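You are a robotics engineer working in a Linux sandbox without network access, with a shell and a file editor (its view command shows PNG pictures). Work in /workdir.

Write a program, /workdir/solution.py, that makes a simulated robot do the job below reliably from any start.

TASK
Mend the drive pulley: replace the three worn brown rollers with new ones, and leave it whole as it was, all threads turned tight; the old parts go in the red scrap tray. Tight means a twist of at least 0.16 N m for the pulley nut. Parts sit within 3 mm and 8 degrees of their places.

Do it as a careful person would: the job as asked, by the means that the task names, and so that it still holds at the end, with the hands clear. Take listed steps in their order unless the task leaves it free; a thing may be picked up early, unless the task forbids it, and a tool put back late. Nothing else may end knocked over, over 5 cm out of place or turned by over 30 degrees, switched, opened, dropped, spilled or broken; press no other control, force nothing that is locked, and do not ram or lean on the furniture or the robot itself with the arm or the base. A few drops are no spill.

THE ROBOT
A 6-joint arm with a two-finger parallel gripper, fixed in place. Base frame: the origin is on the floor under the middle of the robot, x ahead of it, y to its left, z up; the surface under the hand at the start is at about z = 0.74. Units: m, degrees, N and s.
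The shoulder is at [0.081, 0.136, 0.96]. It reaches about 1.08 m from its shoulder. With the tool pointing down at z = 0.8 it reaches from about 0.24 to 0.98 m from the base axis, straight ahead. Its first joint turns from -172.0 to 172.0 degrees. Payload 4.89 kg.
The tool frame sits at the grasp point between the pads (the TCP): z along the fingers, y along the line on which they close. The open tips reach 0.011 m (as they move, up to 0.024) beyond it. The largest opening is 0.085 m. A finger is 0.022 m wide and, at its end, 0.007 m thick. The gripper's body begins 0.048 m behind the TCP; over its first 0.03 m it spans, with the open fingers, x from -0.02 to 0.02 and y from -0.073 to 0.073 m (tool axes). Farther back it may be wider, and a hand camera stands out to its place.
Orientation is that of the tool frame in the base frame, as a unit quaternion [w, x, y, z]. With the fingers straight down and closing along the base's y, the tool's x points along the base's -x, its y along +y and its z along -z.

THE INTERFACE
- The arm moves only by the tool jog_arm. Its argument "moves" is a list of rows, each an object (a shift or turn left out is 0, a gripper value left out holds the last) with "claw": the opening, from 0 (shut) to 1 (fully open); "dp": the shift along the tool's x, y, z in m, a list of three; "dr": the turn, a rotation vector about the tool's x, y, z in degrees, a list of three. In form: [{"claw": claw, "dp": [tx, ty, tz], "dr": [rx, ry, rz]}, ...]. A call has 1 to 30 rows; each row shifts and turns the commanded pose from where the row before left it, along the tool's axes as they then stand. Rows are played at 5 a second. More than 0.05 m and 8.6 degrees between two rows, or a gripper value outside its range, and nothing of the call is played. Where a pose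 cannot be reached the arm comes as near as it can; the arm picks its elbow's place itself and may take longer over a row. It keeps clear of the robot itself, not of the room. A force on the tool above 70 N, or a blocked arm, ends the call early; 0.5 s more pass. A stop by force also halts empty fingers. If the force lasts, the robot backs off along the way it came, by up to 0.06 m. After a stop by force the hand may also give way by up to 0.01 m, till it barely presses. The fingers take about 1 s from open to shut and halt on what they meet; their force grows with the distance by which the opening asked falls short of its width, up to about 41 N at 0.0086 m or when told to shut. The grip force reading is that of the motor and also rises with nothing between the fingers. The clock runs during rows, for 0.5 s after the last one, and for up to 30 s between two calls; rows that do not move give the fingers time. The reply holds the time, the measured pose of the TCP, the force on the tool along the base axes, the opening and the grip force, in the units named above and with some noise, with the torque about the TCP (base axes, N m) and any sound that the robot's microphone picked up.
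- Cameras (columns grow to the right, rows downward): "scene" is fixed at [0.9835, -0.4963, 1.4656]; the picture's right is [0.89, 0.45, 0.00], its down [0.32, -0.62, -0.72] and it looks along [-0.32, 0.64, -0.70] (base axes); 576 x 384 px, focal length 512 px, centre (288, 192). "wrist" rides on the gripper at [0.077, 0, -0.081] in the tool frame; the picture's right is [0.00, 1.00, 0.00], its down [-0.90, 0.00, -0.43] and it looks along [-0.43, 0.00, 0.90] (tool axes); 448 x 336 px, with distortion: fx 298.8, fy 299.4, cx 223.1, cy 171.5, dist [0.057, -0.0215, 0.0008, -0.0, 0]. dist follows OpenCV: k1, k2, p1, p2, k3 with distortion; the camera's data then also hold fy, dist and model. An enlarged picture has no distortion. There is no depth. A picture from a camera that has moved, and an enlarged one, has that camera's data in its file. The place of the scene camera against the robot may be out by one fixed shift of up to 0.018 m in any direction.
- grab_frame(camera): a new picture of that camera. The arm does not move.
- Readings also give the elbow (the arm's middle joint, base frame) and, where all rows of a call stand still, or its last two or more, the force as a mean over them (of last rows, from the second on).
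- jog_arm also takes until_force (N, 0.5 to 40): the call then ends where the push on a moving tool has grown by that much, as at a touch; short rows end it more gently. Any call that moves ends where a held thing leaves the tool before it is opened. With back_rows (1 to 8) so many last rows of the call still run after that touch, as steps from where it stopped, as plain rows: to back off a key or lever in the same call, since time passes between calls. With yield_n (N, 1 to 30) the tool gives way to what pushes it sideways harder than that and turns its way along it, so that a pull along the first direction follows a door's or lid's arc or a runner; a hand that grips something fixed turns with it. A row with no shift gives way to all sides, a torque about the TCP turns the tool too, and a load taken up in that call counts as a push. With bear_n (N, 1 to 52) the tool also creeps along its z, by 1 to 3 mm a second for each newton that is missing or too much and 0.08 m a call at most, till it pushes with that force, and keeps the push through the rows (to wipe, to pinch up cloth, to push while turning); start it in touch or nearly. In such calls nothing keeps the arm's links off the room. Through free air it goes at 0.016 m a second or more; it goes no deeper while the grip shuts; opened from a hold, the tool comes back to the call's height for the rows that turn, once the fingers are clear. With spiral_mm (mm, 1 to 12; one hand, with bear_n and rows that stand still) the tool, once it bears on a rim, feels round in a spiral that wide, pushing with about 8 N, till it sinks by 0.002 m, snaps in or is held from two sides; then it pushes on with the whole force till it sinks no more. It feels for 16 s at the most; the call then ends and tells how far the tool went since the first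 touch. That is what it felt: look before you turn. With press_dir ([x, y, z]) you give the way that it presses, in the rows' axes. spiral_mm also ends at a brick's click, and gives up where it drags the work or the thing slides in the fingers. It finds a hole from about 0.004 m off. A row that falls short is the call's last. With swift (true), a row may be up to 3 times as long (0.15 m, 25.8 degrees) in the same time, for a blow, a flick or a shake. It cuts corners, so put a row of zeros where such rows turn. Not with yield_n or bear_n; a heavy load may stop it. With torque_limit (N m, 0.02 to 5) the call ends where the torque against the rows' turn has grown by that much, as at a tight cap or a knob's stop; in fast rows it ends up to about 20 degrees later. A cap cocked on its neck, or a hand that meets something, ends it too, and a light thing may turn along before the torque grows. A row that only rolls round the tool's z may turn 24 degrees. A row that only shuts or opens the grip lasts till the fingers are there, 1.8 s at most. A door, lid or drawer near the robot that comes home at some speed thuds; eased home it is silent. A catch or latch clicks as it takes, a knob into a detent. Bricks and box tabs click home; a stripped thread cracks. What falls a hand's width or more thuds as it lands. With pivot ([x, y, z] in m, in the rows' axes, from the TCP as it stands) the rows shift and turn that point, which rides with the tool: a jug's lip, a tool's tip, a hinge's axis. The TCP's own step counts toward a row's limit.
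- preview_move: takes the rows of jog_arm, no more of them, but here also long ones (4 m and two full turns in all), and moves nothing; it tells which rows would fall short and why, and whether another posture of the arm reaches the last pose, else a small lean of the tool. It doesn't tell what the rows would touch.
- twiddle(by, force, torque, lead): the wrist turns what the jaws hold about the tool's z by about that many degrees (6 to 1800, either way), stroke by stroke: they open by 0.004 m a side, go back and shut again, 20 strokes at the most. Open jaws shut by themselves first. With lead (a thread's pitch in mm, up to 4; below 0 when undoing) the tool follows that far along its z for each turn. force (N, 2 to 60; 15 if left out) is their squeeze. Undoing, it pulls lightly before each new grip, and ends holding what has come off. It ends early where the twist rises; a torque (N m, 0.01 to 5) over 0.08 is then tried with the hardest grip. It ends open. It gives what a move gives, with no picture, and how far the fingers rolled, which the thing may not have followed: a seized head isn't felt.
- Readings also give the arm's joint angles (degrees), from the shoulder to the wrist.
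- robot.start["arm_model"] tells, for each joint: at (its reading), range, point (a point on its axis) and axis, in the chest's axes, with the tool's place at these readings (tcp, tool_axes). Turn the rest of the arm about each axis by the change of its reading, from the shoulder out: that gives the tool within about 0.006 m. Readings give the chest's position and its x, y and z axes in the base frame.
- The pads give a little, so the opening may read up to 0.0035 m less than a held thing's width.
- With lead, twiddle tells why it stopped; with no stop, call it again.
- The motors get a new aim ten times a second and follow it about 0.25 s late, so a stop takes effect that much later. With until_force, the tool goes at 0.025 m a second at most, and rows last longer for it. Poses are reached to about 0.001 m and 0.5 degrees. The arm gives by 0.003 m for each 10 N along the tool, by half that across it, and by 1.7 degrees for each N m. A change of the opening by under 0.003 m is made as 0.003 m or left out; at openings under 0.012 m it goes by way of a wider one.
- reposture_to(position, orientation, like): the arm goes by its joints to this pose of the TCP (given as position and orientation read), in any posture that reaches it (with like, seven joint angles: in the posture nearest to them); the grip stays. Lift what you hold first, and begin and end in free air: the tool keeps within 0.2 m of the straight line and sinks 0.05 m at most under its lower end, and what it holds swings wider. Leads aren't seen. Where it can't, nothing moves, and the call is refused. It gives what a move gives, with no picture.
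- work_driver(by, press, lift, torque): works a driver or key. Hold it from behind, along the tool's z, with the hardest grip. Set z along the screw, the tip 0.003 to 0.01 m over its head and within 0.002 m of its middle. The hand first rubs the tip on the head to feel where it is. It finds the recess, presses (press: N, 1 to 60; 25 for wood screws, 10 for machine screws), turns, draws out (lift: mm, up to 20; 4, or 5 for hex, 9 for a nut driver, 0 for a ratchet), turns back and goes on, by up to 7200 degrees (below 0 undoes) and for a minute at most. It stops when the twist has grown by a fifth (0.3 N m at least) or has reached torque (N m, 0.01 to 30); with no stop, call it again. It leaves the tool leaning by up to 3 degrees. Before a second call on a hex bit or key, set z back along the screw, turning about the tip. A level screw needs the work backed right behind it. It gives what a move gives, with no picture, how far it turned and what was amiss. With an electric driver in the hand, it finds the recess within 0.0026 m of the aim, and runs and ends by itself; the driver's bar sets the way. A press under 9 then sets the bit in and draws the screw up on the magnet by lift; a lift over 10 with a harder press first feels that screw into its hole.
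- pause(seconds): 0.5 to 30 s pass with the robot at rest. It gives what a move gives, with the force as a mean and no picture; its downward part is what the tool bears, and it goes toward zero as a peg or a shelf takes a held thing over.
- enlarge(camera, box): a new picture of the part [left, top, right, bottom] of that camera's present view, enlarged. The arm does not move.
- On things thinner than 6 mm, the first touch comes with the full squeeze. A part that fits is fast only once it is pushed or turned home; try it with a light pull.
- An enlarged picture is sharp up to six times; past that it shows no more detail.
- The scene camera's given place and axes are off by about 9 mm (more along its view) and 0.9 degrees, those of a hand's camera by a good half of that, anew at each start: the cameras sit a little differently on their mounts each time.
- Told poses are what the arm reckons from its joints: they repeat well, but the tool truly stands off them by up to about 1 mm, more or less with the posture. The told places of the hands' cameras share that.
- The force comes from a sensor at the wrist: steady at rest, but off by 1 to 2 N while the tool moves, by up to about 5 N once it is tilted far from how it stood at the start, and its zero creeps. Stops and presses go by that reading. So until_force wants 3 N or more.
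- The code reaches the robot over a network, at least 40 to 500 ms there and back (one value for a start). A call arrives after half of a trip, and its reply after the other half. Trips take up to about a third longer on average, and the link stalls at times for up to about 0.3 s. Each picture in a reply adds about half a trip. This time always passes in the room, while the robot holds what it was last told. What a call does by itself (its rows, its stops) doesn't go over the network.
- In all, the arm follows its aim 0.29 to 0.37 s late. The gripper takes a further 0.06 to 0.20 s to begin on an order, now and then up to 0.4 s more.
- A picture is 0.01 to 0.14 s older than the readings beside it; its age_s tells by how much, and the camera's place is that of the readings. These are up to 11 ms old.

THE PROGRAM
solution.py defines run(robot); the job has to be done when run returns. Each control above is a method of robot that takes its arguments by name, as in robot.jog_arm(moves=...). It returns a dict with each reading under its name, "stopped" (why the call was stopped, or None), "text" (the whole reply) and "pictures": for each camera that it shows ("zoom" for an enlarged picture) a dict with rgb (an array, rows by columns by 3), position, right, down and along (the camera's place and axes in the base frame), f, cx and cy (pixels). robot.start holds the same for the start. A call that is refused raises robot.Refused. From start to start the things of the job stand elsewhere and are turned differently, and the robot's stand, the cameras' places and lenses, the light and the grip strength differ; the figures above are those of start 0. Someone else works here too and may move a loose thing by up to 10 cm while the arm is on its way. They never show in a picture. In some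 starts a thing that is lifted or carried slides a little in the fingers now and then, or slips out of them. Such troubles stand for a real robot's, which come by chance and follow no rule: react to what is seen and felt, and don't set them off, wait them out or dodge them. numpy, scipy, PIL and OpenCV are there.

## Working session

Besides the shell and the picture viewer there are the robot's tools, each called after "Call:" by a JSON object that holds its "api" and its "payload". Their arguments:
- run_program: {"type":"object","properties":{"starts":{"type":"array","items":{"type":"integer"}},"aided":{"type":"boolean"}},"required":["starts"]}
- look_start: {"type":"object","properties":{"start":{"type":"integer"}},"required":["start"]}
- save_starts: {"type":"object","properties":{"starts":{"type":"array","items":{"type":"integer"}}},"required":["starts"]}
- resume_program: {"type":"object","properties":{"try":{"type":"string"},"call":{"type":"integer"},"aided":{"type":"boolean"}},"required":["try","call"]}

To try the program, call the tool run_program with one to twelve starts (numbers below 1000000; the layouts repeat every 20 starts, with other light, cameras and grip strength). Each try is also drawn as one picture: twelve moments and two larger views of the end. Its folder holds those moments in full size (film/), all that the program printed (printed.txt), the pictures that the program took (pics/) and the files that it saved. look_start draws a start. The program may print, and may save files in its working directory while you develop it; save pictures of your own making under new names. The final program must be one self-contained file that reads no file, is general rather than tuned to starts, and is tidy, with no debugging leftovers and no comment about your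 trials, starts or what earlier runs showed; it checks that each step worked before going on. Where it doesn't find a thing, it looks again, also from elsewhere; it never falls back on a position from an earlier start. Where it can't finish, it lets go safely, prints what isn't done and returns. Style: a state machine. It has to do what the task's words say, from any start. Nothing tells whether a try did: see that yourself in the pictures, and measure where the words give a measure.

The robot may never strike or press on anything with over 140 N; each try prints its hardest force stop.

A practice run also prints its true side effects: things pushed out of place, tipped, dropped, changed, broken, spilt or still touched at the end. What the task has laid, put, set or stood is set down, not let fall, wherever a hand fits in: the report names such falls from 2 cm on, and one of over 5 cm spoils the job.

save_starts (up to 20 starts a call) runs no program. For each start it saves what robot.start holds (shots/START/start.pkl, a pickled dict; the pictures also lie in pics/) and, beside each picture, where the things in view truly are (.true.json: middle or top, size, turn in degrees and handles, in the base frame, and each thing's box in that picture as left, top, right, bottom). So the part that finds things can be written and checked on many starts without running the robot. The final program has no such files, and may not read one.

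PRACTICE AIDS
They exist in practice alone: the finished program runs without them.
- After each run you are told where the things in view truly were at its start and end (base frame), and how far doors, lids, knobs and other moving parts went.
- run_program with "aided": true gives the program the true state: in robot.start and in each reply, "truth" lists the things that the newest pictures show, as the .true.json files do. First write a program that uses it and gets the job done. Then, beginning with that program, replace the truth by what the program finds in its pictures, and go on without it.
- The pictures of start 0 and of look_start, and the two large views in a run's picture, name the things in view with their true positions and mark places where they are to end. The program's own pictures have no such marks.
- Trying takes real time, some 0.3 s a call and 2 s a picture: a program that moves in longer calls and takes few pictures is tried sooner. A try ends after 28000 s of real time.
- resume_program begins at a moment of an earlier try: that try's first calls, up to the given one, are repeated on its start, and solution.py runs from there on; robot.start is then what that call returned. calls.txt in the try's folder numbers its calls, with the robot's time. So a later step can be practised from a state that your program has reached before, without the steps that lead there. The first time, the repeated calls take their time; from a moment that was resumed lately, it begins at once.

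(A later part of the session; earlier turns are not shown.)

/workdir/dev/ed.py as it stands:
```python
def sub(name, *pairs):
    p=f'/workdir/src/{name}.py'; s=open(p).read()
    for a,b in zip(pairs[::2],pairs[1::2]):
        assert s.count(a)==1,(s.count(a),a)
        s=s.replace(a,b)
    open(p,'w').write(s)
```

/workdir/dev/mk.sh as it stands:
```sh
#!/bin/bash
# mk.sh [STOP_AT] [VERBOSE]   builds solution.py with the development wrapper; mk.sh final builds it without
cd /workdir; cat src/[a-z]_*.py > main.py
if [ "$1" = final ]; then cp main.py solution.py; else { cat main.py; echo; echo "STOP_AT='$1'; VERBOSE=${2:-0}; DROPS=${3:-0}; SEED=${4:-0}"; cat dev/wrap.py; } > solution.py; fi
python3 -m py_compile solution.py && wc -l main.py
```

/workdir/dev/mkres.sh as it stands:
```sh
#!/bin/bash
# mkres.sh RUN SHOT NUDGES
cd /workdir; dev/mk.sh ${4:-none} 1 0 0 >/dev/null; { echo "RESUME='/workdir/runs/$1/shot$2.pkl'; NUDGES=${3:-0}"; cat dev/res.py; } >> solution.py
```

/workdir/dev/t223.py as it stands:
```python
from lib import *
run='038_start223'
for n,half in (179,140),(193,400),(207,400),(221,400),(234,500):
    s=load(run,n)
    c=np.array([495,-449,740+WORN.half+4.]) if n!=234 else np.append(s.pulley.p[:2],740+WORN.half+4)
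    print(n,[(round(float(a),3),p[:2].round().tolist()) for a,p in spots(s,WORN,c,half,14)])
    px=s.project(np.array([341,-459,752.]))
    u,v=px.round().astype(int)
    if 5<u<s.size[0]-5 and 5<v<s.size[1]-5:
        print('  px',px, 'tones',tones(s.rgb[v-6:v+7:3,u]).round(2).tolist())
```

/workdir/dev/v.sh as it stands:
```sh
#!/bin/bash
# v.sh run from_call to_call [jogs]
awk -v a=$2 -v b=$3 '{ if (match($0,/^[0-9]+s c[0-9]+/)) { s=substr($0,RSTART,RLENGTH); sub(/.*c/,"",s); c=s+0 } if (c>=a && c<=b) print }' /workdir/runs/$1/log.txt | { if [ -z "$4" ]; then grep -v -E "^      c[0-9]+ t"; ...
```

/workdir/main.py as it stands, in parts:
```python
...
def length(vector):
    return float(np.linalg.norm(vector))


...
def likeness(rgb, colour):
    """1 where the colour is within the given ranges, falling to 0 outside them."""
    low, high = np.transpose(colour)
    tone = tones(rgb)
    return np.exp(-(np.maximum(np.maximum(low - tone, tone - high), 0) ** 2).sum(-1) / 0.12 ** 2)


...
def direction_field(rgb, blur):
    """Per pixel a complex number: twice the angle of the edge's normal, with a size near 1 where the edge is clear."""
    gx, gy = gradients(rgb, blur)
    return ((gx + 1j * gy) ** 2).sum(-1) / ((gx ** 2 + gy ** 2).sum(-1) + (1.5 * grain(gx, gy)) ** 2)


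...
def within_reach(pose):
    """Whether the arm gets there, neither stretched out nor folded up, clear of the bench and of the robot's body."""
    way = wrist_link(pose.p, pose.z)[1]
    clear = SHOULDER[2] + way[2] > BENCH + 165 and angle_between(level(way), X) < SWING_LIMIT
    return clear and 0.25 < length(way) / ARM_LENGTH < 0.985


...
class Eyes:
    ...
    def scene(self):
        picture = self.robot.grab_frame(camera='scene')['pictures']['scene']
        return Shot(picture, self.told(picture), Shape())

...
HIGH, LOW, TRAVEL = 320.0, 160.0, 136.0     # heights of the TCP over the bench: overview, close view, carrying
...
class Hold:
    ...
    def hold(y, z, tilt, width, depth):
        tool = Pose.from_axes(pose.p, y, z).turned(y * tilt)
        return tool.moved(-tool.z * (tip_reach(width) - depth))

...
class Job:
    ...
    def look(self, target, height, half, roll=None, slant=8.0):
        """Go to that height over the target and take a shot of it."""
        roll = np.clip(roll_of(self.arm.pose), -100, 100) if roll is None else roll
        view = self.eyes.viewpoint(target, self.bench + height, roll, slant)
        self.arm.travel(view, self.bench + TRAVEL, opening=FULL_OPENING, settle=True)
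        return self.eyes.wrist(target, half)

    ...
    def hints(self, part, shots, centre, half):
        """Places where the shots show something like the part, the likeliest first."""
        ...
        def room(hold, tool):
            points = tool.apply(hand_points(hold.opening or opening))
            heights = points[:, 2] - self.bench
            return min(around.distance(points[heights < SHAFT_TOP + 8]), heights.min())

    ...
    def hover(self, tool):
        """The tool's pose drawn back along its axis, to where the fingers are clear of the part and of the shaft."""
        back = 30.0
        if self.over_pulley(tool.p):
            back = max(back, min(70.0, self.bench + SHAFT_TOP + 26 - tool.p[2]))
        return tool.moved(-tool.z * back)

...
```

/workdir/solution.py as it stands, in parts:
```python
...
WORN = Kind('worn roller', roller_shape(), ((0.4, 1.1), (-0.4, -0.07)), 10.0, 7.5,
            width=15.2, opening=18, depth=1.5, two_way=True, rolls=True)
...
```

```bash
cd /workdir && dev/v.sh 038_start221 180 260 jogs | grep -v -E "^    s[0-9]+ .* cov" | cut -c1-150
```

```text
351s c181 CARRY worn roller to the tray w 14.7 z 808.6 roll 37
      c182 t351.8 jog3 p[645.9 -548.0 878.0] j7 37.4 F[0.0 -1.0 -0.6] Tz -0.03 w 14.7 
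      c184 t354.9 jog9 p[645.9 -547.9 905.9] j7 37.4 F[0.1 -0.9 -0.6] Tz -0.04 w 0.0 SIMULATED drop at row 2 of 9
      c185 t355.8 jog1 p[645.9 -547.9 905.8] j7 37.4 F[0.5 -0.9 -0.8] Tz -0.03 w 0.0 
356s c185 AFTER_SLIP worn roller to the tray w 0.0 z 905.8 roll 38
356s c185 LOCATE worn roller to the tray w 0.0 z 905.8 roll 38
      c186 t357.7 jog6 p[600.2 -574.1 876.6] j7 99.7 F[0.4 -0.6 -0.6] Tz -0.02 w 84.8 
358s c188 APPROACH worn roller to the tray w 84.8 z 876.6 roll 100
      c189 t370.1 jog11 p[633.3 -572.4 862.8] j7 -27.6 F[0.1 -0.6 0.7] Tz -0.03 w 24.3 
      c190 t371.0 jog2 p[633.4 -573.2 861.6] j7 -27.6 F[0.4 -0.8 0.3] Tz -0.03 w 24.3 
371s c190 AFTER_BUMP worn roller to the tray w 24.3 z 861.6 roll -28
      c191 t371.9 jog1 p[619.3 -558.9 880.8] j7 -27.8 F[0.6 -1.7 0.1] Tz -0.06 w 24.3 
372s c191 LOCATE worn roller to the tray w 24.3 z 880.8 roll -28
      c192 t373.9 jog7 p[660.2 -517.9 876.4] j7 -99.9 F[-0.2 -1.0 -0.7] Tz -0.03 w 85.1 
374s c193 APPROACH worn roller to the tray w 85.1 z 876.4 roll -100
      c194 t386.4 jog8 p[622.3 -571.4 859.6] j7 -30.6 F[1.0 -1.0 0.3] Tz 0.02 w 24.3 
    joint at[625.0 -554.5 787.3] yaw 179.4 axis[-0.44 -0.07 0.90] err[1.0 1.5 0.3] yaw -161 tilt 23 cov 0.87
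    s193 first
386s c195 GRASP worn roller to the tray w 24.3 z 859.6 roll -31
    feel hold cost 1027 room 0.2 w 21.8 depth -3.5
      c196 t399.3 jog6 p[635.0 -579.3 852.9] j7 -20.7 F[0.2 -0.8 0.7] Tz -0.02 w 24.3 
      c197 t400.2 jog7 p[634.8 -579.3 852.9] j7 -20.7 F[0.3 -1.2 0.6] Tz -0.03 w 24.3 
      c198 t403.4 jog13 p[629.9 -565.9 814.5] j7 -20.1 F[-0.6 -2.3 -0.4] Tz -0.02 w 24.8 stopped in row 13: touch
    feel left 2.4 off[0.7 -1.3 2.0] F -0.4
      c199 t409.1 jog1 p[628.1 -568.0 814.4] j7 -19.7 F[-2.2 -7.4 -2.3] Tz -0.26 w 19.2 
      c200 t410.5 jog5 p[630.1 -567.8 819.5] j7 -20.2 F[1.7 -1.9 8.3] Tz -0.05 w 0.0 stopped in row 4: touch
410s c200 AFTER_SLIP worn roller to the tray w 0.0 z 819.5 roll -20
410s c200 LOCATE worn roller to the tray w 0.0 z 819.5 roll -20
      c201 t411.5 jog2 p[623.9 -558.8 872.7] j7 -20.2 F[0.7 -1.1 1.2] Tz -0.02 w 0.0 stopped in row 2: the held thing left the tool; 
412s c201 AFTER_BUMP worn roller to the tray w 0.0 z 872.7 roll -20
      c202 t412.4 jog1 p[624.0 -558.8 892.1] j7 -20.1 F[0.1 -1.1 0.2] Tz -0.05 w 0.0 
412s c202 LOCATE worn roller to the tray w 0.0 z 892.1 roll -20
      c203 t414.8 jog9 p[583.2 -576.4 876.5] j7 99.9 F[0.4 -1.3 0.4] Tz -0.01 w 84.8 
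415s c205 APPROACH worn roller to the tray w 84.8 z 876.5 roll 100
      c206 t426.0 jog11 p[619.1 -571.5 859.2] j7 -25.0 F[0.6 -0.6 0.7] Tz 0.01 w 24.0 
    joint at[624.6 -554.8 786.5] yaw -180.0 axis[-0.43 0.03 0.90] err[0.6 1.2 -0.5] yaw -171 tilt 24 cov 0.89
    s205 first
426s c207 GRASP worn roller to the tray w 24.0 z 859.2 roll -25
    feel hold cost 806 room 0.1 w 20.6 depth -3.5
      c208 t435.7 jog6 p[633.3 -576.0 855.4] j7 -22.2 F[-0.4 -0.8 0.6] Tz -0.07 w 24.0 
      c209 t436.8 jog8 p[633.4 -578.2 853.8] j7 -22.6 F[0.3 -0.8 1.1] Tz -0.02 w 24.0 
      c210 t440.3 jog13 p[629.2 -565.5 813.4] j7 -21.6 F[0.0 -2.7 1.5] Tz -0.03 w 24.3 stopped in row 13: touch
    feel left 1.8 off[0.0 -0.8 1.6] F 1.5
      c211 t446.0 jog1 p[628.2 -566.9 813.3] j7 -21.4 F[-1.1 -5.4 0.4] Tz -0.12 w 20.8 
      c212 t447.4 jog5 p[628.2 -567.0 813.3] j7 -21.3 F[-0.3 -4.9 0.7] Tz -0.2 w 20.8 stopped in row 4: touch
      c213 t448.4 jog1 p[629.7 -565.2 813.2] j7 -21.6 F[0.0 -1.2 0.5] Tz -0.04 w 25.3 
      c214 t449.6 jog2 p[635.2 -578.5 848.5] j7 -21.8 F[0.3 -0.5 1.2] Tz -0.02 w 25.3 
450s c214 LOCATE worn roller to the tray w 25.3 z 848.5 roll -22
      c215 t450.5 jog1 p[620.4 -564.1 875.3] j7 -22.4 F[0.3 -0.7 0.9] Tz -0.02 w 25.3 
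      c216 t452.5 jog7 p[660.6 -517.4 876.2] j7 -100.2 F[0.3 -0.8 -0.2] Tz -0.01 w 85.1 
452s c217 APPROACH worn roller to the tray w 85.1 z 876.2 roll -100
      c218 t464.9 jog9 p[630.9 -579.4 856.5] j7 -19.7 F[0.0 -0.5 0.8] Tz -0.02 w 24.3 
    joint at[624.4 -555.0 787.0] yaw 177.1 axis[-0.45 0.10 0.89] err[0.4 1.0 -0.0] yaw -174 tilt 24 cov 0.88
    s217 first
465s c219 GRASP worn roller to the tray w 24.3 z 856.5 roll -20
    feel hold cost 893 room 0.2 w 20.7 depth -3.5
      c220 t474.7 jog1 p[631.9 -578.0 856.0] j7 -22.3 F[-0.4 -0.5 1.5] Tz -0.04 w 24.3 
      c221 t475.8 jog8 p[632.6 -576.5 856.1] j7 -25.2 F[0.3 -1.2 1.3] Tz -0.04 w 24.3 
      c222 t479.0 jog13 p[624.5 -562.3 815.0] j7 -26.1 F[0.8 -3.0 4.1] Tz -0.03 w 24.8 
    feel left None off[-1.3 0.0 1.0] F 4.1
      c223 t484.7 jog1 p[623.5 -563.5 815.1] j7 -25.6 F[0.2 -7.6 3.0] Tz -0.31 w 21.6 
      c224 t486.1 jog5 p[623.4 -563.6 815.1] j7 -25.7 F[1.4 -4.6 0.9] Tz -0.31 w 21.6 stopped in row 4: touch
      c225 t487.2 jog1 p[623.9 -561.1 815.3] j7 -26.0 F[-0.2 -1.5 0.6] Tz -0.03 w 25.9 
      c226 t488.2 jog2 p[633.4 -575.9 851.4] j7 -27.4 F[-0.1 -1.1 1.1] Tz -0.06 w 25.9 
488s c226 LOCATE worn roller to the tray w 25.9 z 851.4 roll -27
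      c227 t489.1 jog1 p[619.0 -561.1 875.2] j7 -27.6 F[0.3 -1.2 0.9] Tz -0.06 w 25.9 
      c228 t490.6 jog4 p[670.6 -578.4 876.8] j7 -27.4 F[0.0 -1.1 0.4] Tz -0.02 w 85.1 
491s c229 APPROACH worn roller to the tray w 85.1 z 876.8 roll -27
      c230 t500.5 jog6 p[633.9 -573.5 862.2] j7 -26.8 F[-0.2 -1.5 1.1] Tz -0.06 w 24.8 
      c231 t501.4 jog2 p[633.6 -573.0 861.0] j7 -26.8 F[-0.2 -1.1 1.4] Tz -0.06 w 24.8 
501s c231 AFTER_BUMP worn roller to the tray w 24.8 z 861.0 roll -27
      c232 t502.2 jog1 p[620.3 -559.5 880.6] j7 -27.0 F[-0.3 -0.5 0.7] Tz -0.04 w 24.8 
502s c232 LOCATE worn roller to the tray w 24.8 z 880.6 roll -27
      c233 t504.7 jog9 p[577.9 -577.7 876.3] j7 99.9 F[0.1 -0.5 0.8] Tz -0.01 w 85.1 
505s c234 APPROACH worn roller to the tray w 85.1 z 876.3 roll 100
      c235 t516.4 jog11 p[634.2 -583.9 858.8] j7 -15.9 F[-0.3 -1.2 0.6] Tz -0.04 w 24.8 
    joint at[624.2 -554.7 786.4] yaw 177.9 axis[-0.43 0.07 0.90] err[0.2 1.3 -0.6] yaw -175 tilt 24 cov 0.86
    s234 first
516s c236 GRASP worn roller to the tray w 24.8 z 858.8 roll -16
    feel hold cost 878 room -0.1 w 20.7 depth -3.5
      c237 t528.5 jog1 p[633.7 -583.7 857.5] j7 -16.3 F[0.0 -0.6 1.5] Tz -0.01 w 24.8 
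      c238 t529.6 jog9 p[634.9 -584.2 856.6] j7 -17.0 F[0.4 -0.5 1.2] Tz 0.01 w 24.8 
      c239 t530.5 jog14 p[634.9 -583.2 855.5] j7 -17.4 F[0.3 -1.6 1.3] Tz -0.02 w 24.8 
    feel left None off[3.3 -15.4 45.5] F 1.3
      c240 t531.9 jog1 p[634.9 -583.3 855.6] j7 -17.4 F[0.1 -1.1 1.4] Tz -0.02 w 0.0 
      c241 t533.2 jog1 p[634.9 -583.3 855.6] j7 -17.4 F[0.4 -1.8 1.6] Tz -0.02 w 24.8 
      c242 t534.0 jog1 p[634.9 -583.3 855.6] j7 -17.4 F[0.1 -1.4 1.2] Tz -0.03 w 24.8 
534s c242 LOCATE worn roller to the tray w 24.8 z 855.6 roll -17
      c243 t534.9 jog1 p[620.3 -568.7 875.7] j7 -17.7 F[0.6 -0.8 0.9] Tz 0.0 w 24.8 
      c244 t537.0 jog7 p[660.4 -517.5 876.9] j7 -100.1 F[0.1 -1.0 0.3] Tz -0.01 w 85.1 
537s c245 APPROACH worn roller to the tray w 85.1 z 876.9 roll -100
      c246 t550.9 jog10 p[633.8 -583.9 856.6] j7 -17.1 F[0.2 -1.2 1.2] Tz -0.02 w 24.8 
    joint at[624.5 -555.2 787.5] yaw 176.6 axis[-0.45 0.11 0.89] err[0.5 0.8 0.5] yaw -175 tilt 24 cov 0.89
    s245 first
551s c247 GRASP worn roller to the tray w 24.8 z 856.6 roll -17
    feel hold cost 1047 room 0.4 w 20.6 depth -3.5
      c248 t562.5 jog5 p[631.8 -572.5 862.1] j7 -27.0 F[-0.2 -1.0 1.7] Tz -0.04 w 24.8 
      c249 t563.3 jog2 p[632.0 -573.5 861.3] j7 -27.0 F[0.0 -0.8 1.1] Tz -0.02 w 24.8 
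563s c249 AFTER_BUMP worn roller to the tray w 24.8 z 861.3 roll -27
      c250 t564.2 jog1 p[618.6 -559.5 880.9] j7 -27.1 F[0.8 -1.0 0.9] Tz -0.01 w 24.8 
564s c250 LOCATE worn roller to the tray w 24.8 z 880.9 roll -27
      c251 t565.7 jog4 p[670.7 -578.7 876.7] j7 -27.2 F[0.0 -0.9 0.9] Tz -0.01 w 85.1 
566s c252 APPROACH worn roller to the tray w 85.1 z 876.7 roll -27
      c253 t577.6 jog6 p[646.5 -575.7 856.8] j7 -8.5 F[0.1 -1.1 1.2] Tz -0.05 w 26.9 
    joint at[624.5 -554.8 787.8] yaw 176.1 axis[-0.45 0.09 0.89] err[0.5 1.2 0.8] yaw -175 tilt 24 cov 0.90
    s252 first
578s c254 GRASP worn roller to the tray w 26.9 z 856.8 roll -9
    feel hold cost 1035 room 0.4 w 22.9 depth -1.0
      c255 t590.3 jog8 p[639.0 -567.6 824.4] j7 -9.6 F[0.2 -0.8 1.4] Tz -0.03 w 26.9 
      c256 t592.6 jog8 p[633.9 -563.5 809.7] j7 -10.4 F[0.0 -1.5 1.3] Tz -0.04 w 27.2 
    feel left None off[-0.5 0.1 0.2] F 1.3
      c257 t598.3 jog1 p[632.0 -565.7 810.0] j7 -10.3 F[-4.4 -6.1 1.4] Tz -0.1 w 21.1 
      c258 t599.9 jog5 p[634.4 -564.1 824.5] j7 -10.4 F[-0.2 -1.3 0.7] Tz -0.07 w 20.0 
600s c258 CARRY worn roller to the tray w 20.0 z 824.5 roll -10
      c259 t601.2 jog3 p[634.4 -564.1 877.4] j7 -10.4 F[0.2 -1.1 0.7] Tz -0.06 w 20.0 
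      c260 t603.6 jog9 p[695.8 -615.4 935.9] j7 -11.6 F[0.5 -0.7 0.3] Tz -0.02 w 20.0 
      c262 t607.8 jog12 p[755.0 -623.1 810.4] j7 10.5 F[0.1 -0.9 -0.3] Tz 0.01 w 20.0 
```

```bash
cd /workdir && cat src/d_robot.py; cat src/a_geometry.py | sed -n 1,110p
```

```text
# --------------------------------------------------------------------------------------------------------- the robot

FULL_OPENING = 85.0
ROLL_LIMIT, SWING_LIMIT = 166.0, 110.0     # of the last joint and of the first
SHOULDER = np.array([60.0, 0.0, 960.0])
ARM_OFFSET, ARM_LENGTH, WRIST_LINK, HAND_LENGTH = 134.0, 817.0, 100.0, 242.0


class Slipped(Exception):
    """The held part has left the fingers."""


class Bumped(Exception):
    """A move through free air met something or fell short."""


class Stuck(Exception):
    """The job cannot go on."""


def tip_reach(width):
    """How far the fingertips stand out beyond the TCP at that opening."""
    return math.sqrt(57.15 ** 2 - (width / 2 - 5.5) ** 2) - 32.9


def finger_blocks(width):
    tip, inner = tip_reach(width), width / 2
    return [((-11, 11), (inner, inner + 7.5), (tip - 6, tip)),
            ((-11, 11), (inner, inner + 14), (tip - 42, tip - 6)),
            ((-19, 19), (inner, inner + 28), (tip - 60, tip - 42)),
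            ((-20, 20), (0, 73), (tip - 110, tip - 60))]


def hand_shape(width):
    """The fingers, a little oversize, as things that hide edges."""
    return join(block(*(np.add(side, (-0.7, 0.7)) for side in sides)) for sides in finger_blocks(width)).around(2)


def hand_points(width):
    """Points on the fingers, the gripper's body and its camera, for judging how much room they have."""
    blocks = finger_blocks(width) + [((-65, 100), (0, 45), (-130, -72)), ((-45, 45), (0, 45), (-220, -130))]
    points = np.vstack([np.stack(np.meshgrid(*(np.linspace(*side, count) for side, count in zip(sides, (7, 4, 5)))), -1)
                        .reshape(-1, 3) for sides in blocks])
    return np.vstack([points, points * (1, -1, 1)])


def wrist_link(p, z):
    """Direction of the wrist's last link but one, from which the roll counts, and the way from shoulder to wrist."""
    wrist = p - HAND_LENGTH * z - SHOULDER
    radius = max(length(level(wrist)), ARM_OFFSET)
    side = bearing(math.degrees(math.atan2(wrist[1], wrist[0]) - math.asin(ARM_OFFSET / radius)) + 90)
    link = unit(np.cross(side, z))
    return link, wrist + WRIST_LINK * link - ARM_OFFSET * side


def roll_of(pose):
    link = wrist_link(pose.p, pose.z)[0]
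    return math.degrees(math.atan2(np.cross(link, pose.x) @ pose.z, link @ pose.x))


def tool_pose(p, roll, z=-Z):
    return Pose.from_axes(p, np.cross(z, turn(z * roll) @ wrist_link(p, z)[0]), z)


def within_reach(pose):
    """Whether the arm gets there, neither stretched out nor folded up, clear of the bench and of the robot's body."""
    way = wrist_link(pose.p, pose.z)[1]
    clear = SHOULDER[2] + way[2] > BENCH + 165 and angle_between(level(way), X) < SWING_LIMIT
    return clear and 0.25 < length(way) / ARM_LENGTH < 0.985


def drawn_in(pose):
    """The tool's pose, moved towards the robot by as little as brings it within reach."""
    poses = [pose.moved(unit(level(SHOULDER - pose.p)) * shift) for shift in range(0, 600, 10)]
    return next(filter(within_reach, poses), pose)


def rows_through(poses):
    steps = [a.inverse() * b for a, b in zip(poses, poses[1:])]
    return [{'dp': (step.p / 1000).tolist(), 'dr': turn_vector(step.R).tolist()} for step in steps]


def screw_rows(angle, step, axis):
    """Rows that turn the tool about that axis of its frame along the thread; above zero it is screwed in."""
    count = max(1, math.ceil(abs(angle) / step))
    share = axis * angle / count
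    return [{'dp': (share * PITCH / 360e3).tolist(), 'dr': share.tolist()} for _ in range(count)]


def still(count):
    return [{'dp': [0.0, 0.0, 0.0]} for _ in range(count)]


class Arm:
    """Moves the tool, keeps its latest readings, and notices when a held part is lost."""

    def __init__(self, robot):
        self.robot = robot
        self.grip = None
        self.read(robot.start)

    def read(self, reply):
        w, x, y, z = reply['orientation']
        self.pose = Pose(1000 * np.array(reply['position']), Rotation.from_quat([x, y, z, w]).as_matrix())
        self.width = 1000 * reply['gripper_width']
        self.push, self.twist = reply['force'][2], reply['torque'][2]
        self.joints = reply['joint angles']

    def play(self, rows, **options):
        """Play the rows, and tell whether they ran to their end."""
        for first in range(0, len(rows), 30):
            reply = self.robot.jog_arm(moves=rows[first:first + 30], **options)
            self.read(reply)
            if self.grip and reply['stopped'] and 'until_force' not in options:
                self.read(self.robot.jog_arm(moves=[{'claw': 0.0}]))
            if self.grip and self.width < self.grip / 2:
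                self.grip = None
                raise Slipped
            if reply['stopped']:
                return False
        return True

    def between(self, start, goal, step, step_turn):
        """Poses on the straight way from start to goal, with the roll going round the way that the wrist can."""
        rolls = roll_of(start), roll_of(goal)
        angle = abs(rolls[1] - rolls[0]) + angle_between(start.z, goal.z)
        angle += angle_between(level(start.p - SHOULDER), level(goal.p - SHOULDER))
        count = max(1, math.ceil(length(goal.p - start.p) / step), math.ceil(angle / step_turn))
        return [tool_pose(start.p + share * (goal.p - start.p), rolls[0] + share * (rolls[1] - rolls[0]),
                          unit(start.z + share * (goal.z - start.z))) for share in np.arange(1, count + 1) / count]

    def move(self, *goals, opening=None, settle=False):
        """Go through the goals in free air."""
        poses = [self.pose]
        for goal in goals:
            poses += self.between(poses[-1], goal, 24 if self.grip else 45, 15 if self.grip else 22)
            poses.append(poses[-1])
        rows = rows_through(poses if settle else poses[:-1]) + still(settle)
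        if opening is not None and not self.grip:
            rows[0]['claw'] = opening / FULL_OPENING
        whole = self.play(rows, swift=any(length(row.get('dr', 0)) > 8.5 for row in rows))
        short = length(self.pose.p - goals[-1].p)
        if whole and short > 10 and min(self.pose.p[2], goals[-1].p[2]) > BENCH + 280:
            self.swing_to(goals[-1])
        elif whole and 10 < short < 30:
            whole = self.play(rows_through([self.pose, *self.between(self.pose, goals[-1], 10, 8)]))
        if not whole or length(self.pose.p - goals[-1].p) > 10:
            raise Bumped

    def swing_to(self, goal):
        """Go there by the joints, for where the robot's own body bars the straight way."""
        x, y, z, w = Rotation.from_matrix(goal.R).as_quat()
        with suppress(self.robot.Refused):
            self.read(self.robot.reposture_to(position=(goal.p / 1000).tolist(), orientation=[w, x, y, z],
                                              like=[*self.joints[:6], roll_of(goal)]))

    def travel(self, goal, height, opening=None, settle=False):
        """Rise to that height at least, cross over, and come down on the goal."""
        turning = abs(roll_of(goal) - roll_of(self.pose)) + angle_between(goal.z, self.pose.z)
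        if length(np.cross(goal.p - self.pose.p, goal.z)) < 12 and turning < 12:
            return self.move(goal, opening=opening, settle=settle)
        heights = sorted({height, max(height, self.pose.p[2] - 30, goal.p[2] - 30)})
        up, down = ([drawn_in(pose.raised_to(z)) for z in heights if pose.p[2] < z - 2] for pose in (self.pose, goal))
        if self.pose.p[2] < height - 20 and opening is not None and not self.grip:
            self.move(up.pop(0))
        return self.move(*up, *down[::-1], goal, opening=opening, settle=settle)

    def feel(self, goal, beyond, force=4.0, along=None):
        """Line up and go to the goal and beyond, by default along the tool, till a touch; return the way left to go."""
        along = goal.z if along is None else along
        for end in 16.0, -beyond:     # the halt on the way takes the backlash out of the last stretch
            way = (goal.p - self.pose.p) @ along
            if end > 0 and way < end + 8:
                continue
            marks = [*np.arange(way, 6, -5.0), *np.arange(min(way, 6), end, -1.5)]
            marks = [mark for mark in marks if end < mark < way] + [end]
            poses = self.between(self.pose, goal.moved(-along * way), 5, 5)
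            poses += [goal.moved(-along * mark) for mark in marks]
            if not self.play(rows_through([self.pose] + poses), until_force=force):
                return (goal.p - self.pose.p) @ along
        return None

    def shut(self):
        self.play([{'claw': 0.0}])

    def open(self, opening):
        self.grip = None
        self.play([{'claw': opening / FULL_OPENING}])


class Eyes:
    """Takes enlarged pictures, and knows where the wrist camera sits on the hand."""

    def __init__(self, robot, arm):
        self.robot, self.arm = robot, arm
        self.lens = robot.start['pictures']['wrist']
        told = self.told(self.lens)
        self.mount = arm.pose.inverse() * told
        self.offset = (told.p - arm.pose.p) @ told.R
        self.fix = Pose()

    @staticmethod
    def told(picture):
        axes = np.column_stack([picture[name] for name in ('right', 'down', 'along')])
        return Pose(1000 * np.array(picture['position']), Rotation.from_matrix(axes).as_matrix())

    def scene(self):
        picture = self.robot.grab_frame(camera='scene')['pictures']['scene']
        return Shot(picture, self.told(picture), Shape())

    def wrist(self, target, half):
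        """A shot that shows at least half that far to each side of the target, as far as the camera's view goes."""
        local = (self.arm.pose * self.mount * self.fix).inverse().apply(target)
        size = np.array(self.lens['rgb'].shape[1::-1])
        box = size * np.clip(2 * half * self.lens['f'] / local[2] / size[1], 1 / 6, 1)
        middle = np.array([self.lens['cx'], self.lens['cy']]) + self.lens['f'] * local[:2] / local[2]
        corner = np.clip(middle - box / 2, 0, size - box)
        reply = self.robot.enlarge(camera='wrist', box=[int(value) for value in (*corner, *(corner + box))])
        picture = reply['pictures']['zoom']
        axes = self.told(picture).R
        camera = Pose(self.arm.pose.p + axes @ self.offset, axes) * self.fix
        return Shot(picture, camera, hand_shape(self.arm.width).at(self.arm.pose))

    def viewpoint(self, target, height, roll, slant):
        """The tool's pose, at that height and roll, from which the target shows that far from straight below."""
        pose = tool_pose(np.append(target[:2], height), roll)
        camera = (pose * self.mount).p
        shift = pose.x * ((camera[2] - target[2]) * math.tan(math.radians(slant)) - self.mount.p[0])
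        return drawn_in(tool_pose(pose.p + shift, roll))

"""Renew the three worn rollers of a drive pulley.

The job is a list of steps, each of which takes one part to one goal.  A state machine works them off: it finds the
part in the wrist camera's pictures by fitting the part's edges, takes it, sets it down by touch and checks the result.
Lengths are in mm and angles in degrees; only Arm and Eyes speak the robot's own units.
"""
import math
from contextlib import suppress
from dataclasses import dataclass
from itertools import product

import cv2
import numpy as np
from scipy.spatial.distance import cdist
from scipy.spatial.transform import Rotation

X, Y, Z = np.eye(3)


# ---------------------------------------------------------------------------------------------------------- geometry

def length(vector):
    return float(np.linalg.norm(vector))


def unit(vector):
    return vector / (length(vector) + 1e-12)


def level(vector):
    return vector * (1.0, 1.0, 0.0)


def wrap(angle, period=360.0):
    return (angle + period / 2) % period - period / 2


def turn(vector):
    return Rotation.from_rotvec(vector, degrees=True).as_matrix()


def turn_vector(matrix):
    return Rotation.from_matrix(matrix).as_rotvec(degrees=True)


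def angle_between(a, b):
    return math.degrees(math.atan2(length(np.cross(a, b)), a @ b))


def swing(a, b):
    """Rotation vector of the shortest turn from direction a to direction b."""
    return unit(np.cross(a, b)) * angle_between(a, b)


def bearing(angle):
    return turn(Z * angle) @ X


class Pose:
    """A place p and an orientation R, whose columns are the axes x, y and z."""

    def __init__(self, p=(0.0, 0.0, 0.0), R=np.eye(3)):
        self.p, self.R = np.array(p, float), R
        self.x, self.y, self.z = R.T

    @classmethod
    def upright(cls, p, yaw=0.0):
        return cls(p, turn(Z * yaw))

    @classmethod
    def from_axes(cls, p, y, z):
        return cls(p, np.column_stack([np.cross(y, z), y, z]))

    @property
    def yaw(self):
        return math.degrees(math.atan2(self.x[1], self.x[0]))

    def __mul__(self, other):
        return Pose(self.apply(other.p), self.R @ other.R)

    def inverse(self):
        return Pose(-self.p @ self.R, self.R.T)

    def apply(self, points):
        return points @ self.R.T + self.p

    def moved(self, shift):
        return Pose(self.p + shift, self.R)

    def raised_to(self, height):
        return self.moved(Z * (height - self.p[2]))

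    def turned(self, vector, pivot=None):
        pivot, R = self.p if pivot is None else pivot, turn(vector)
        return Pose(pivot + R @ (self.p - pivot), R @ self.R)


class Shape:
    """Edges to look for in pictures, and convex solids that hide edges and stand in the hand's way."""

    def __init__(self, points=(), tangents=(), barrels=(), solids=()):
        self.points, self.tangents = np.reshape(points, (-1, 3)), np.reshape(tangents, (-1, 3))
        self.barrels, self.solids = list(barrels), list(solids)

    def __add__(self, other):
        return Shape(np.vstack([self.points, other.points]), np.vstack([self.tangents, other.tangents]),
                     self.barrels + other.barrels, self.solids + other.solids)

    def at(self, pose):
        return Shape(pose.apply(self.points), self.tangents @ pose.R.T,
```

```bash
cd /workdir && dev/v.sh 038_start222 300 900 | grep -v -E "^    s[0-9]+ " | cut -c1-140 | awk '/AFTER_SLIP spacer/{f=1} f' | head -70
```

```text
674s c368 AFTER_SLIP spacer ring to the pulley w 0.0 z 877.2 roll 1
674s c368 LOCATE spacer ring to the pulley w 0.0 z 877.2 roll 1
676s c372 APPROACH spacer ring to the pulley w 85.2 z 876.8 roll 100
    joint at[506.4 -506.9 757.6] yaw -60.0 axis[0.21 -0.48 0.85] err[241.4 804.1 746.6] yaw -137 tilt 90 cov 0.40
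683s c374 LOCATE spacer ring to the pulley w 24.8 z 799.6 roll 3
690s c379 APPROACH spacer ring to the pulley w 85.2 z 875.8 roll -100
    joint at[501.6 -512.9 752.8] yaw 179.7 axis[-1.00 0.01 0.00] err[236.6 798.1 741.8] yaw -137 tilt 90 cov 0.56
696s c381 GRASP spacer ring to the pulley w 16.0 z 799.6 roll 31
    feel hold cost 698 room 3.3 w 12.0 depth -1.0
    feel left 2.7 off[-0.4 0.8 2.6] F 0.9
708s c386 LOCATE spacer ring to the pulley w 16.0 z 803.6 roll 33
726s c405 APPROACH spacer ring to the pulley w 85.2 z 875.7 roll 0
    joint at[560.3 -453.8 740.5] yaw -180.0 axis[-0.95 -0.02 0.31] err[295.3 857.2 729.5] yaw -137 tilt 90 cov 0.46
731s c407 LOCATE spacer ring to the pulley w 30.8 z 792.8 roll -38
739s c412 APPROACH spacer ring to the pulley w 84.8 z 875.4 roll 100
    joint at[548.4 -451.3 776.5] yaw 179.4 axis[-0.96 -0.06 0.27] err[283.4 859.7 765.5] yaw -137 tilt 90 cov 0.32
746s c414 LOCATE spacer ring to the pulley w 30.8 z 819.3 roll -67
756s c419 APPROACH spacer ring to the pulley w 85.2 z 876.1 roll -100
    joint at[545.6 -454.0 740.2] yaw 1.3 axis[1.00 0.07 0.05] err[280.6 857.0 729.2] yaw -137 tilt 90 cov 0.50
763s c421 LOCATE spacer ring to the pulley w 30.8 z 796.4 roll 34
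789s c440 APPROACH spacer ring to the pulley w 85.2 z 875.8 roll 0
    joint at[535.5 -344.4 752.2] yaw 16.0 axis[0.96 0.21 0.17] err[270.5 966.6 741.2] yaw -137 tilt 90 cov 0.41
796s c442 LOCATE spacer ring to the pulley w 31.3 z 796.9 roll 45
805s c447 APPROACH spacer ring to the pulley w 85.2 z 875.9 roll 100
    joint at[536.3 -339.8 751.8] yaw 93.3 axis[-0.06 1.00 0.02] err[271.3 971.2 740.8] yaw -137 tilt 90 cov 0.39
811s c449 LOCATE spacer ring to the pulley w 31.3 z 798.2 roll 44
853s c478 APPROACH spacer ring to the pulley w 85.2 z 1059.8 roll -100
    joint at[650.6 -444.7 782.7] yaw -0.0 axis[0.96 0.04 0.28] err[385.6 866.3 771.7] yaw -137 tilt 90 cov 0.37
861s c480 LOCATE spacer ring to the pulley w 30.8 z 821.6 roll 140
952s c553 APPROACH spacer ring to the pulley w 85.2 z 876.1 roll -100
    joint at[660.1 -445.6 739.8] yaw -2.9 axis[0.84 0.00 0.54] err[395.1 865.4 728.8] yaw -137 tilt 90 cov 0.44
957s c555 LOCATE spacer ring to the pulley w 31.3 z 799.5 roll -54
965s c560 APPROACH spacer ring to the pulley w 85.2 z 874.9 roll 100
    joint at[653.7 -447.5 750.4] yaw 0.0 axis[0.47 0.04 0.88] err[388.7 863.5 739.4] yaw -137 tilt 90 cov 0.32
970s c562 LOCATE spacer ring to the pulley w 31.6 z 805.7 roll -53
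977s c567 APPROACH spacer ring to the pulley w 84.8 z 875.9 roll -100
    joint at[651.2 -446.2 753.8] yaw -176.6 axis[1.00 0.08 -0.01] err[386.2 864.8 742.8] yaw -137 tilt 90 cov 0.26
982s c569 LOCATE spacer ring to the pulley w 30.8 z 800.0 roll -58
1069s c639 APPROACH spacer ring to the pulley w 85.2 z 876.2 roll -100
    joint at[567.3 -452.8 744.2] yaw -0.0 axis[0.96 0.06 0.28] err[302.3 858.2 733.2] yaw -137 tilt 90 cov 0.40
1074s c641 LOCATE spacer ring to the pulley w 31.6 z 796.5 roll -34
1083s c646 APPROACH spacer ring to the pulley w 85.2 z 876.2 roll 100
    joint at[553.8 -455.8 776.6] yaw -88.2 axis[0.06 -0.99 0.09] err[288.8 855.2 765.6] yaw -137 tilt 90 cov 0.51
1089s c648 LOCATE spacer ring to the pulley w 31.3 z 817.9 roll -67
1095s c653 APPROACH spacer ring to the pulley w 85.2 z 876.4 roll -100
    joint at[545.4 -458.9 743.3] yaw 91.5 axis[-0.07 1.00 0.06] err[280.4 852.1 732.3] yaw -137 tilt 90 cov 0.22
1101s c655 LOCATE spacer ring to the pulley w 30.8 z 797.0 roll 35
1101s c655 GIVE_UP spacer ring to the pulley w 30.8 z 797.0 roll 35
Not finished: too many tries at bringing the spacer ring to the pulley.
Stages not done: close the pulley and tighten its nut
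Steps left of the first of them: spacer ring to the pulley; pulley nut to the pulley
END t 1105.9 bench 740.12 calls 656
```

```bash
cd /workdir/dev && cat > e1.py <<'EOF'
from ed import sub
sub('b_parts', "GREY = ((-0.05, 0.45), (-0.12, 0.15))\n", "GREY = ((-0.05, 0.45), (-0.12, 0.15))\nBRASS = ((1.3, 3.5), (0.5, 2.5))            # a roller's core, which is most of what shows when it stands on end\n")
sub('c_vision', """    like, field = likeness(image, kind.colour) * seen, direction_field(image, 0.8) * seen
""", """    like = (likeness(image, kind.colour) + kind.rolls * likeness(image, BRASS)) * seen
    field = direction_field(image, 0.8) * seen
""")
sub('e_job', """        for roll, half in (0, 140), (0, 400), (120, 400), (-120, 400):
            shot = self.look(centre, HIGH, half, roll, 20)
            yield from ((place, HIGH) for place in self.hints(part, [shot], centre, half)[:3])
        yield from ((place, HIGH) for place in self.hints(part, [self.eyes.scene()], self.pulley.p, 500)[:3])
""", """        tried = []
        for roll, half in (0, 140), (0, 400), (120, 400), (-120, 400), (None, 500):
            shot = self.eyes.scene() if roll is None else self.look(centre, HIGH, half, roll, 20)
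            places = [place for place in self.hints(part, [shot], centre, half)
                      if sum(length(place - other) < 20 for other in tried) < 2]
            tried += places[:3]
            yield from ((place, HIGH) for place in places[:3])
""")
sub('e_job', """                cost += np.interp(room(hold, hold.tool), (-20, -1, 0, 3), (7000, 1200, 250, 0))
                if cost < lowest and room(hold, self.hover(hold.tool)) > 1:
""", """                hover = self.hover(hold.tool)
                cost += np.interp(room(hold, hold.tool), (-20, -1, 0, 3), (7000, 1200, 250, 0))
                cost += 0 if within_reach(hover) else 700
                if cost < lowest and room(hold, hover) > 1:
""")
EOF
python3 e1.py && python3 t223.py; sed -n 1,60p reg.py
```

```text
179 [(0.42, [517.0, -542.0]), (0.385, [547.0, -529.0]), (0.05, [562.0, -511.0]), (0.025, [540.0, -589.0]), (0.016, [588.0, -342.0]), (0.014, [527.0, -496.0]), (0.014, [502.0, -394.0]), (0.013, [385.0, -476.0]), (0.012, [533.0, -444.0]), (0.011, [385.0, -497.0]), (0.01, [385.0, -416.0]), (0.01, [368.0, -521.0])]
  px [60.27514443 66.61304779] tones [[0.71, 0.38], [2.28, 1.47], [1.29, 0.5], [2.96, 2.09], [0.86, 0.44]]
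193 [(0.535, [547.0, -529.0]), (0.509, [517.0, -542.0]), (0.091, [342.0, -456.0]), (0.078, [522.0, -622.0]), (0.065, [540.0, -591.0]), (0.052, [590.0, -602.0]), (0.043, [562.0, -512.0]), (0.034, [478.0, -702.0]), (0.032, [387.0, -349.0]), (0.03, [592.0, -259.0]), (0.03, [675.0, -702.0]), (0.029, [592.0, -269.0]), (0.028, [722.0, -702.0]), (0.028, [310.0, -701.0])]
  px [116.3534373   72.00324223] tones [[0.78, 0.29], [1.13, 0.62], [1.52, 0.73], [0.97, 0.53], [0.87, 0.32]]
207 [(0.407, [513.0, -541.0]), (0.379, [545.0, -529.0]), (0.233, [562.0, -509.0]), (0.225, [520.0, -621.0]), (0.177, [587.0, -602.0]), (0.161, [482.0, -259.0]), (0.143, [537.0, -616.0]), (0.119, [592.0, -266.0]), (0.104, [530.0, -519.0]), (0.095, [492.0, -531.0]), (0.066, [563.0, -609.0]), (0.049, [343.0, -459.0]), (0.048, [542.0, -592.0]), (0.044, [497.0, -549.0])]
  px [218.04268434 224.48636909] tones [[0.86, 0.11], [0.88, 0.13], [0.97, 0.4], [2.58, 1.51], [0.77, 0.21]]
221 [(0.425, [580.0, -101.0]), (0.416, [515.0, -539.0]), (0.292, [565.0, -514.0]), (0.259, [547.0, -527.0]), (0.208, [585.0, -82.0]), (0.184, [483.0, -254.0]), (0.148, [592.0, -262.0]), (0.135, [533.0, -616.0]), (0.135, [568.0, -531.0]), (0.128, [528.0, -522.0]), (0.12, [580.0, -51.0]), (0.113, [593.0, -307.0]), (0.108, [590.0, -602.0]), (0.092, [540.0, -594.0])]
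  px [332.37374436  58.20515426] tones [[0.86, 0.25], [0.57, 0.41], [2.4, 1.27], [2.53, 1.93], [0.62, 0.35]]
234 [(0.408, [623.0, 26.0]), (0.371, [575.0, -74.0]), (0.302, [580.0, 50.0]), (0.263, [630.0, 48.0]), (0.25, [580.0, -55.0]), (0.238, [513.0, -509.0]), (0.231, [565.0, -507.0]), (0.196, [562.0, -492.0]), (0.191, [573.0, -20.0]), (0.189, [582.0, -0.0]), (0.185, [585.0, -577.0]), (0.17, [547.0, -494.0]), (0.165, [587.0, -237.0]), (0.133, [907.0, -270.0])]
  px [171.73305201 293.41247929] tones [[1.18, -0.37], [0.3, 0.08], [0.37, 0.1], [0.33, 0.09], [0.33, 0.1]]
from lib import *
from multiprocessing import Pool
from collections import defaultdict
cv2.setNumThreads(1)
NAME={'worn roller':'worn brown roller','new roller':'new blue roller'}
def hid(s,k): return join([HOUSING.at(s.pulley)]+[KINDS[nm].shape.at(Pose(*q)) for j,(nm,q) in enumerate(s.d['parts']) if q is not None and j!=k]).plain()
def err(s,nm,p):
    T=truths(s,NAME.get(nm,nm))
    return min((p-np.array(t['centre'])*1e3 for t in T),key=length) if T else np.zeros(3)*np.nan
def one(run):
    out=[]; prev=None
    if 'AFTER_SLIP' in open(f'/workdir/runs/{run}/log.txt').read(): return out
    for n in numbers(run):
        s=load(run,n); st=s.d['state']
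        if st in('approach','release'):
            nm=s.d['step'].split(' to the ')[0]; goal=s.d['step'].split(' to the ')[1]; kind=KINDS[nm]
            k,pose=min(((k,Pose(*q)) for k,(m,q) in enumerate(s.d['parts']) if m==nm and q is not None),key=lambda t:length(s.project(t[1].p)-s.size/2)); h=hid(s,k)
            if st=='release': c,p=match_known(s,kind,pose,6,(4,4,0,2,2,6),h); out.append((f'release {nm} {goal}',c,err(s,nm,p.p)))
            elif goal!='pulley': c,p=match_known(s,kind,pose,3,ON_A_LEVEL,h); out.append((f'seated {nm}',c,err(s,nm,p.p)))
            else:
                c,pose=match_turned(prev,kind,pose,5,LYING if kind.rolls else ON_A_LEVEL,h); out.append((f'first {nm}',c,err(s,nm,pose.p)))
                own=match(s,kind.shape,[pose],10,LYING,h)[1]; p=fit([prev,s],kind.shape,pose,ANYWHERE,h,starts=[pose,own])[0]
                out.append((f'pair {nm}',min(match(v,kind.shape,[p],1,(1,1,0,0,0,0),h)[0] for v in (prev,s)),err(s,nm,p.p)))
        if st=='check_rollers':
            for k,(nm,q) in enumerate(s.d['parts']):
                if nm in('white roller','new roller'):
                    c,p=match_known(s,KINDS[nm],Pose(*q),3,ON_A_LEVEL,hid(s,k)); out.append((f'check {nm}',c,err(s,nm,p.p)))
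        prev=s
    return out
runs=[os.path.basename(r) for r in sorted(glob.glob('/workdir/runs/02[67]*'))]
with Pool(2) as pool: R=sum(pool.map(one,runs),[])
D=defaultdict(list)
for k,c,e in R: D[k].append((c,*e))
for k in sorted(D):
    a=np.array(D[k]); print(f"{k:30s} n{len(a):3d} cov min {a[:,0].min():.2f} med {np.median(a[:,0]):.2f} | xy rms {np.sqrt(np.nanmean(a[:,1:3]**2)*2):.2f} max {np.nanmax(np.hypot(a[:,1],a[:,2])):.1f} z mean {np.nanmean(a[:,3]):.2f} sd {np.nanstd(a[:,3]):.2f}")
```

```bash
cd /workdir/dev && cat > e2.py <<'EOF'
from ed import sub
sub('b_parts', "# a roller's core, which is most of what shows when it stands on end", "# a worn roller that stands on end shows little but its core")
sub('c_vision', "kind.rolls * likeness(image, BRASS)", "(kind is WORN) * likeness(image, BRASS)")
sub('e_job', """                      if sum(length(place - other) < 20 for other in tried) < 2]
            tried += places[:3]
            yield from ((place, HIGH) for place in places[:3])
""", """                      if all(length(place - other) > 12 for other in tried)][:3]
            tried += places
            yield from ((place, HIGH) for place in places)
""")
EOF
python3 e2.py && cat res.py && cd .. && dev/mkres.sh 038_start223 176 0 closing && tail -5 solution.py && grep -n -E "^(174|175|176) " runs/038_start223/calls.txt | cut -c1-150
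```

```text
def run(robot):
    r = _Robot(robot); _G['rng'] = np.random.default_rng(SEED)
    d = _pickle.load(open(RESUME, 'rb'))
    r.start = dict(robot.start, pictures=robot.grab_frame(camera='wrist')['pictures'])
    job = Job(r); _G['job'] = job
    kinds = {k.name: k for k in (NUT, SPACER, PLATE, WORN, NEW, SOUND, TRAY)}
    job.pulley = Pose(*d['pulley']); job.bench = job.pulley.p[2]
    job.eyes.fix = (Pose(*d['tool']) * job.eyes.mount).inverse() * Pose(d['p'], d['R'])
    job.parts = [Part(kinds[n], q and Pose(*q)) for n, q in d['parts']]
    job.nut, job.spacer, job.plate, job.tray = job.parts[:4]; job.threaded = False
    job.mat = Mat([job.look(job.pulley.p, HIGH, 300, roll, 15) for roll in (60, -60)], job.pulley.p)
    name = d['step'].split(' to the ')[0]; cam = Pose(d['p'], d['R'])
    part = min((q for q in job.parts if q.kind.name == name and q.pose), key=lambda q: length(d['f'] * cam.inverse().apply(q.pose.p)[:2] / cam.inverse().apply(q.pose.p)[2] + (d['cx'] - 224, d['cy'] - 166)))
    free = [p for p in job.pockets() if not any(q is not part and q.pose and length(q.pose.p - p.p) < 5 for q in job.parts)]
    part.seat = min(free, key=lambda p: length(p.p - part.pose.p))
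    job.steps = [Step(part, d['step'].split(' to the ')[1])]; job.stages = [('x', lambda: None)]
    if NUDGES:
        job.rollers = [q for q in job.parts if q.kind is SOUND]; job.stages = [('x', job.check_rollers), ('y', lambda: None)]
        for q in job.rollers: q.seat = min(job.pockets(), key=lambda p: length(p.p - q.pose.p)); q.seated = True
        job.scrapped = [q for q in job.parts if q.kind is WORN and q is not part and job.in_tray(q.pose.p)]
    state = job.locate; nudges = NUDGES
    try:
        while state:
            try:
                state = state()

            except Slipped: state = job.after_slip
            except Bumped: state = job.after_bump
            except Stuck as e: state = job.when_stuck(e)
    except Exception: print(_tb.format_exc()[-1500:] + 'Traceback')
    print('END t', _G['t'], 'calls', _G['calls'])
            except Slipped: state = job.after_slip
            except Bumped: state = job.after_bump
            except Stuck as e: state = job.when_stuck(e)
    except Exception: print(_tb.format_exc()[-1500:] + 'Traceback')
    print('END t', _G['t'], 'calls', _G['calls'])
174:174 356.6 s jog_arm
175:175 358.5 s jog_arm
176:176 358.6 s enlarge
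```

Call:
{"api": "resume_program", "payload": {"try": "038_start223", "call": 174, "aided": true}}

```text
start 223: the program ran to its end; ended at 362 s after 5 calls; force stops 0; side effects: vr worn0 was dropped, not set down; picture: runs/039_start223/film.png
truly, at the start (base frame, m): new blue roller middle [0.591, -0.255, 0.756], turned -180.0 degrees; new blue roller middle [0.591, -0.299, 0.756], turned -180.0 degrees; new blue roller middle [0.591, -0.343, 0.756], turned -180.0 degrees; ramp plate middle [0.495, -0.42, 0.804], turned -90.0 degrees; spacer ring middle [0.495, -0.42, 0.817], turned -90.0 degrees; pulley nut middle [0.495, -0.42, 0.829], turned -90.0 degrees; red scrap tray top [0.541, -0.565, 0.744], turned -74.0 degrees; roller board middle [0.68, -0.299, 0.745], turned -90.0 degrees; brass thumb nut middle [0.578, -0.097, 0.764], turned -90.0 degrees; red scrap tray middle [0.541, -0.565, 0.754], turned -74.0 degrees; brass thumb nut middle [0.578, -0.047, 0.764], turned -90.0 degrees; yellow air inlet middle [0.671, -0.09, 0.766], turned -90.0 degrees
truly, at the end (base frame, m): new blue roller middle [0.591, -0.255, 0.756], turned -180.0 degrees; new blue roller middle [0.591, -0.299, 0.756], turned -180.0 degrees; new blue roller middle [0.591, -0.343, 0.756], turned -180.0 degrees; white roller middle [0.522, -0.436, 0.786], turned -30.0 degrees; white roller middle [0.495, -0.389, 0.786], turned 90.0 degrees; white roller middle [0.468, -0.435, 0.786], turned -150.0 degrees; ramp plate middle [0.48, -0.258, 0.747], turned -90.0 degrees; spacer ring middle [0.636, -0.447, 0.746], turned -89.0 degrees; pulley nut middle [0.642, -0.516, 0.746], turned -30.0 degrees; worn brown roller middle [0.341, -0.459, 0.747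], turned 115.0 degrees; worn brown roller middle [0.515, -0.538, 0.754], turned -60.0 degrees; worn brown roller middle [0.547, -0.526, 0.754], turned -30.0 degrees; red scrap tray top [0.541, -0.565, 0.744], turned -74.0 degrees; red scrap tray middle [0.541, -0.565, 0.754], turned -74.0 degrees; roller board middle [0.68, -0.299, 0.745], turned -90.0 degrees
END t 361.5 calls 4
```

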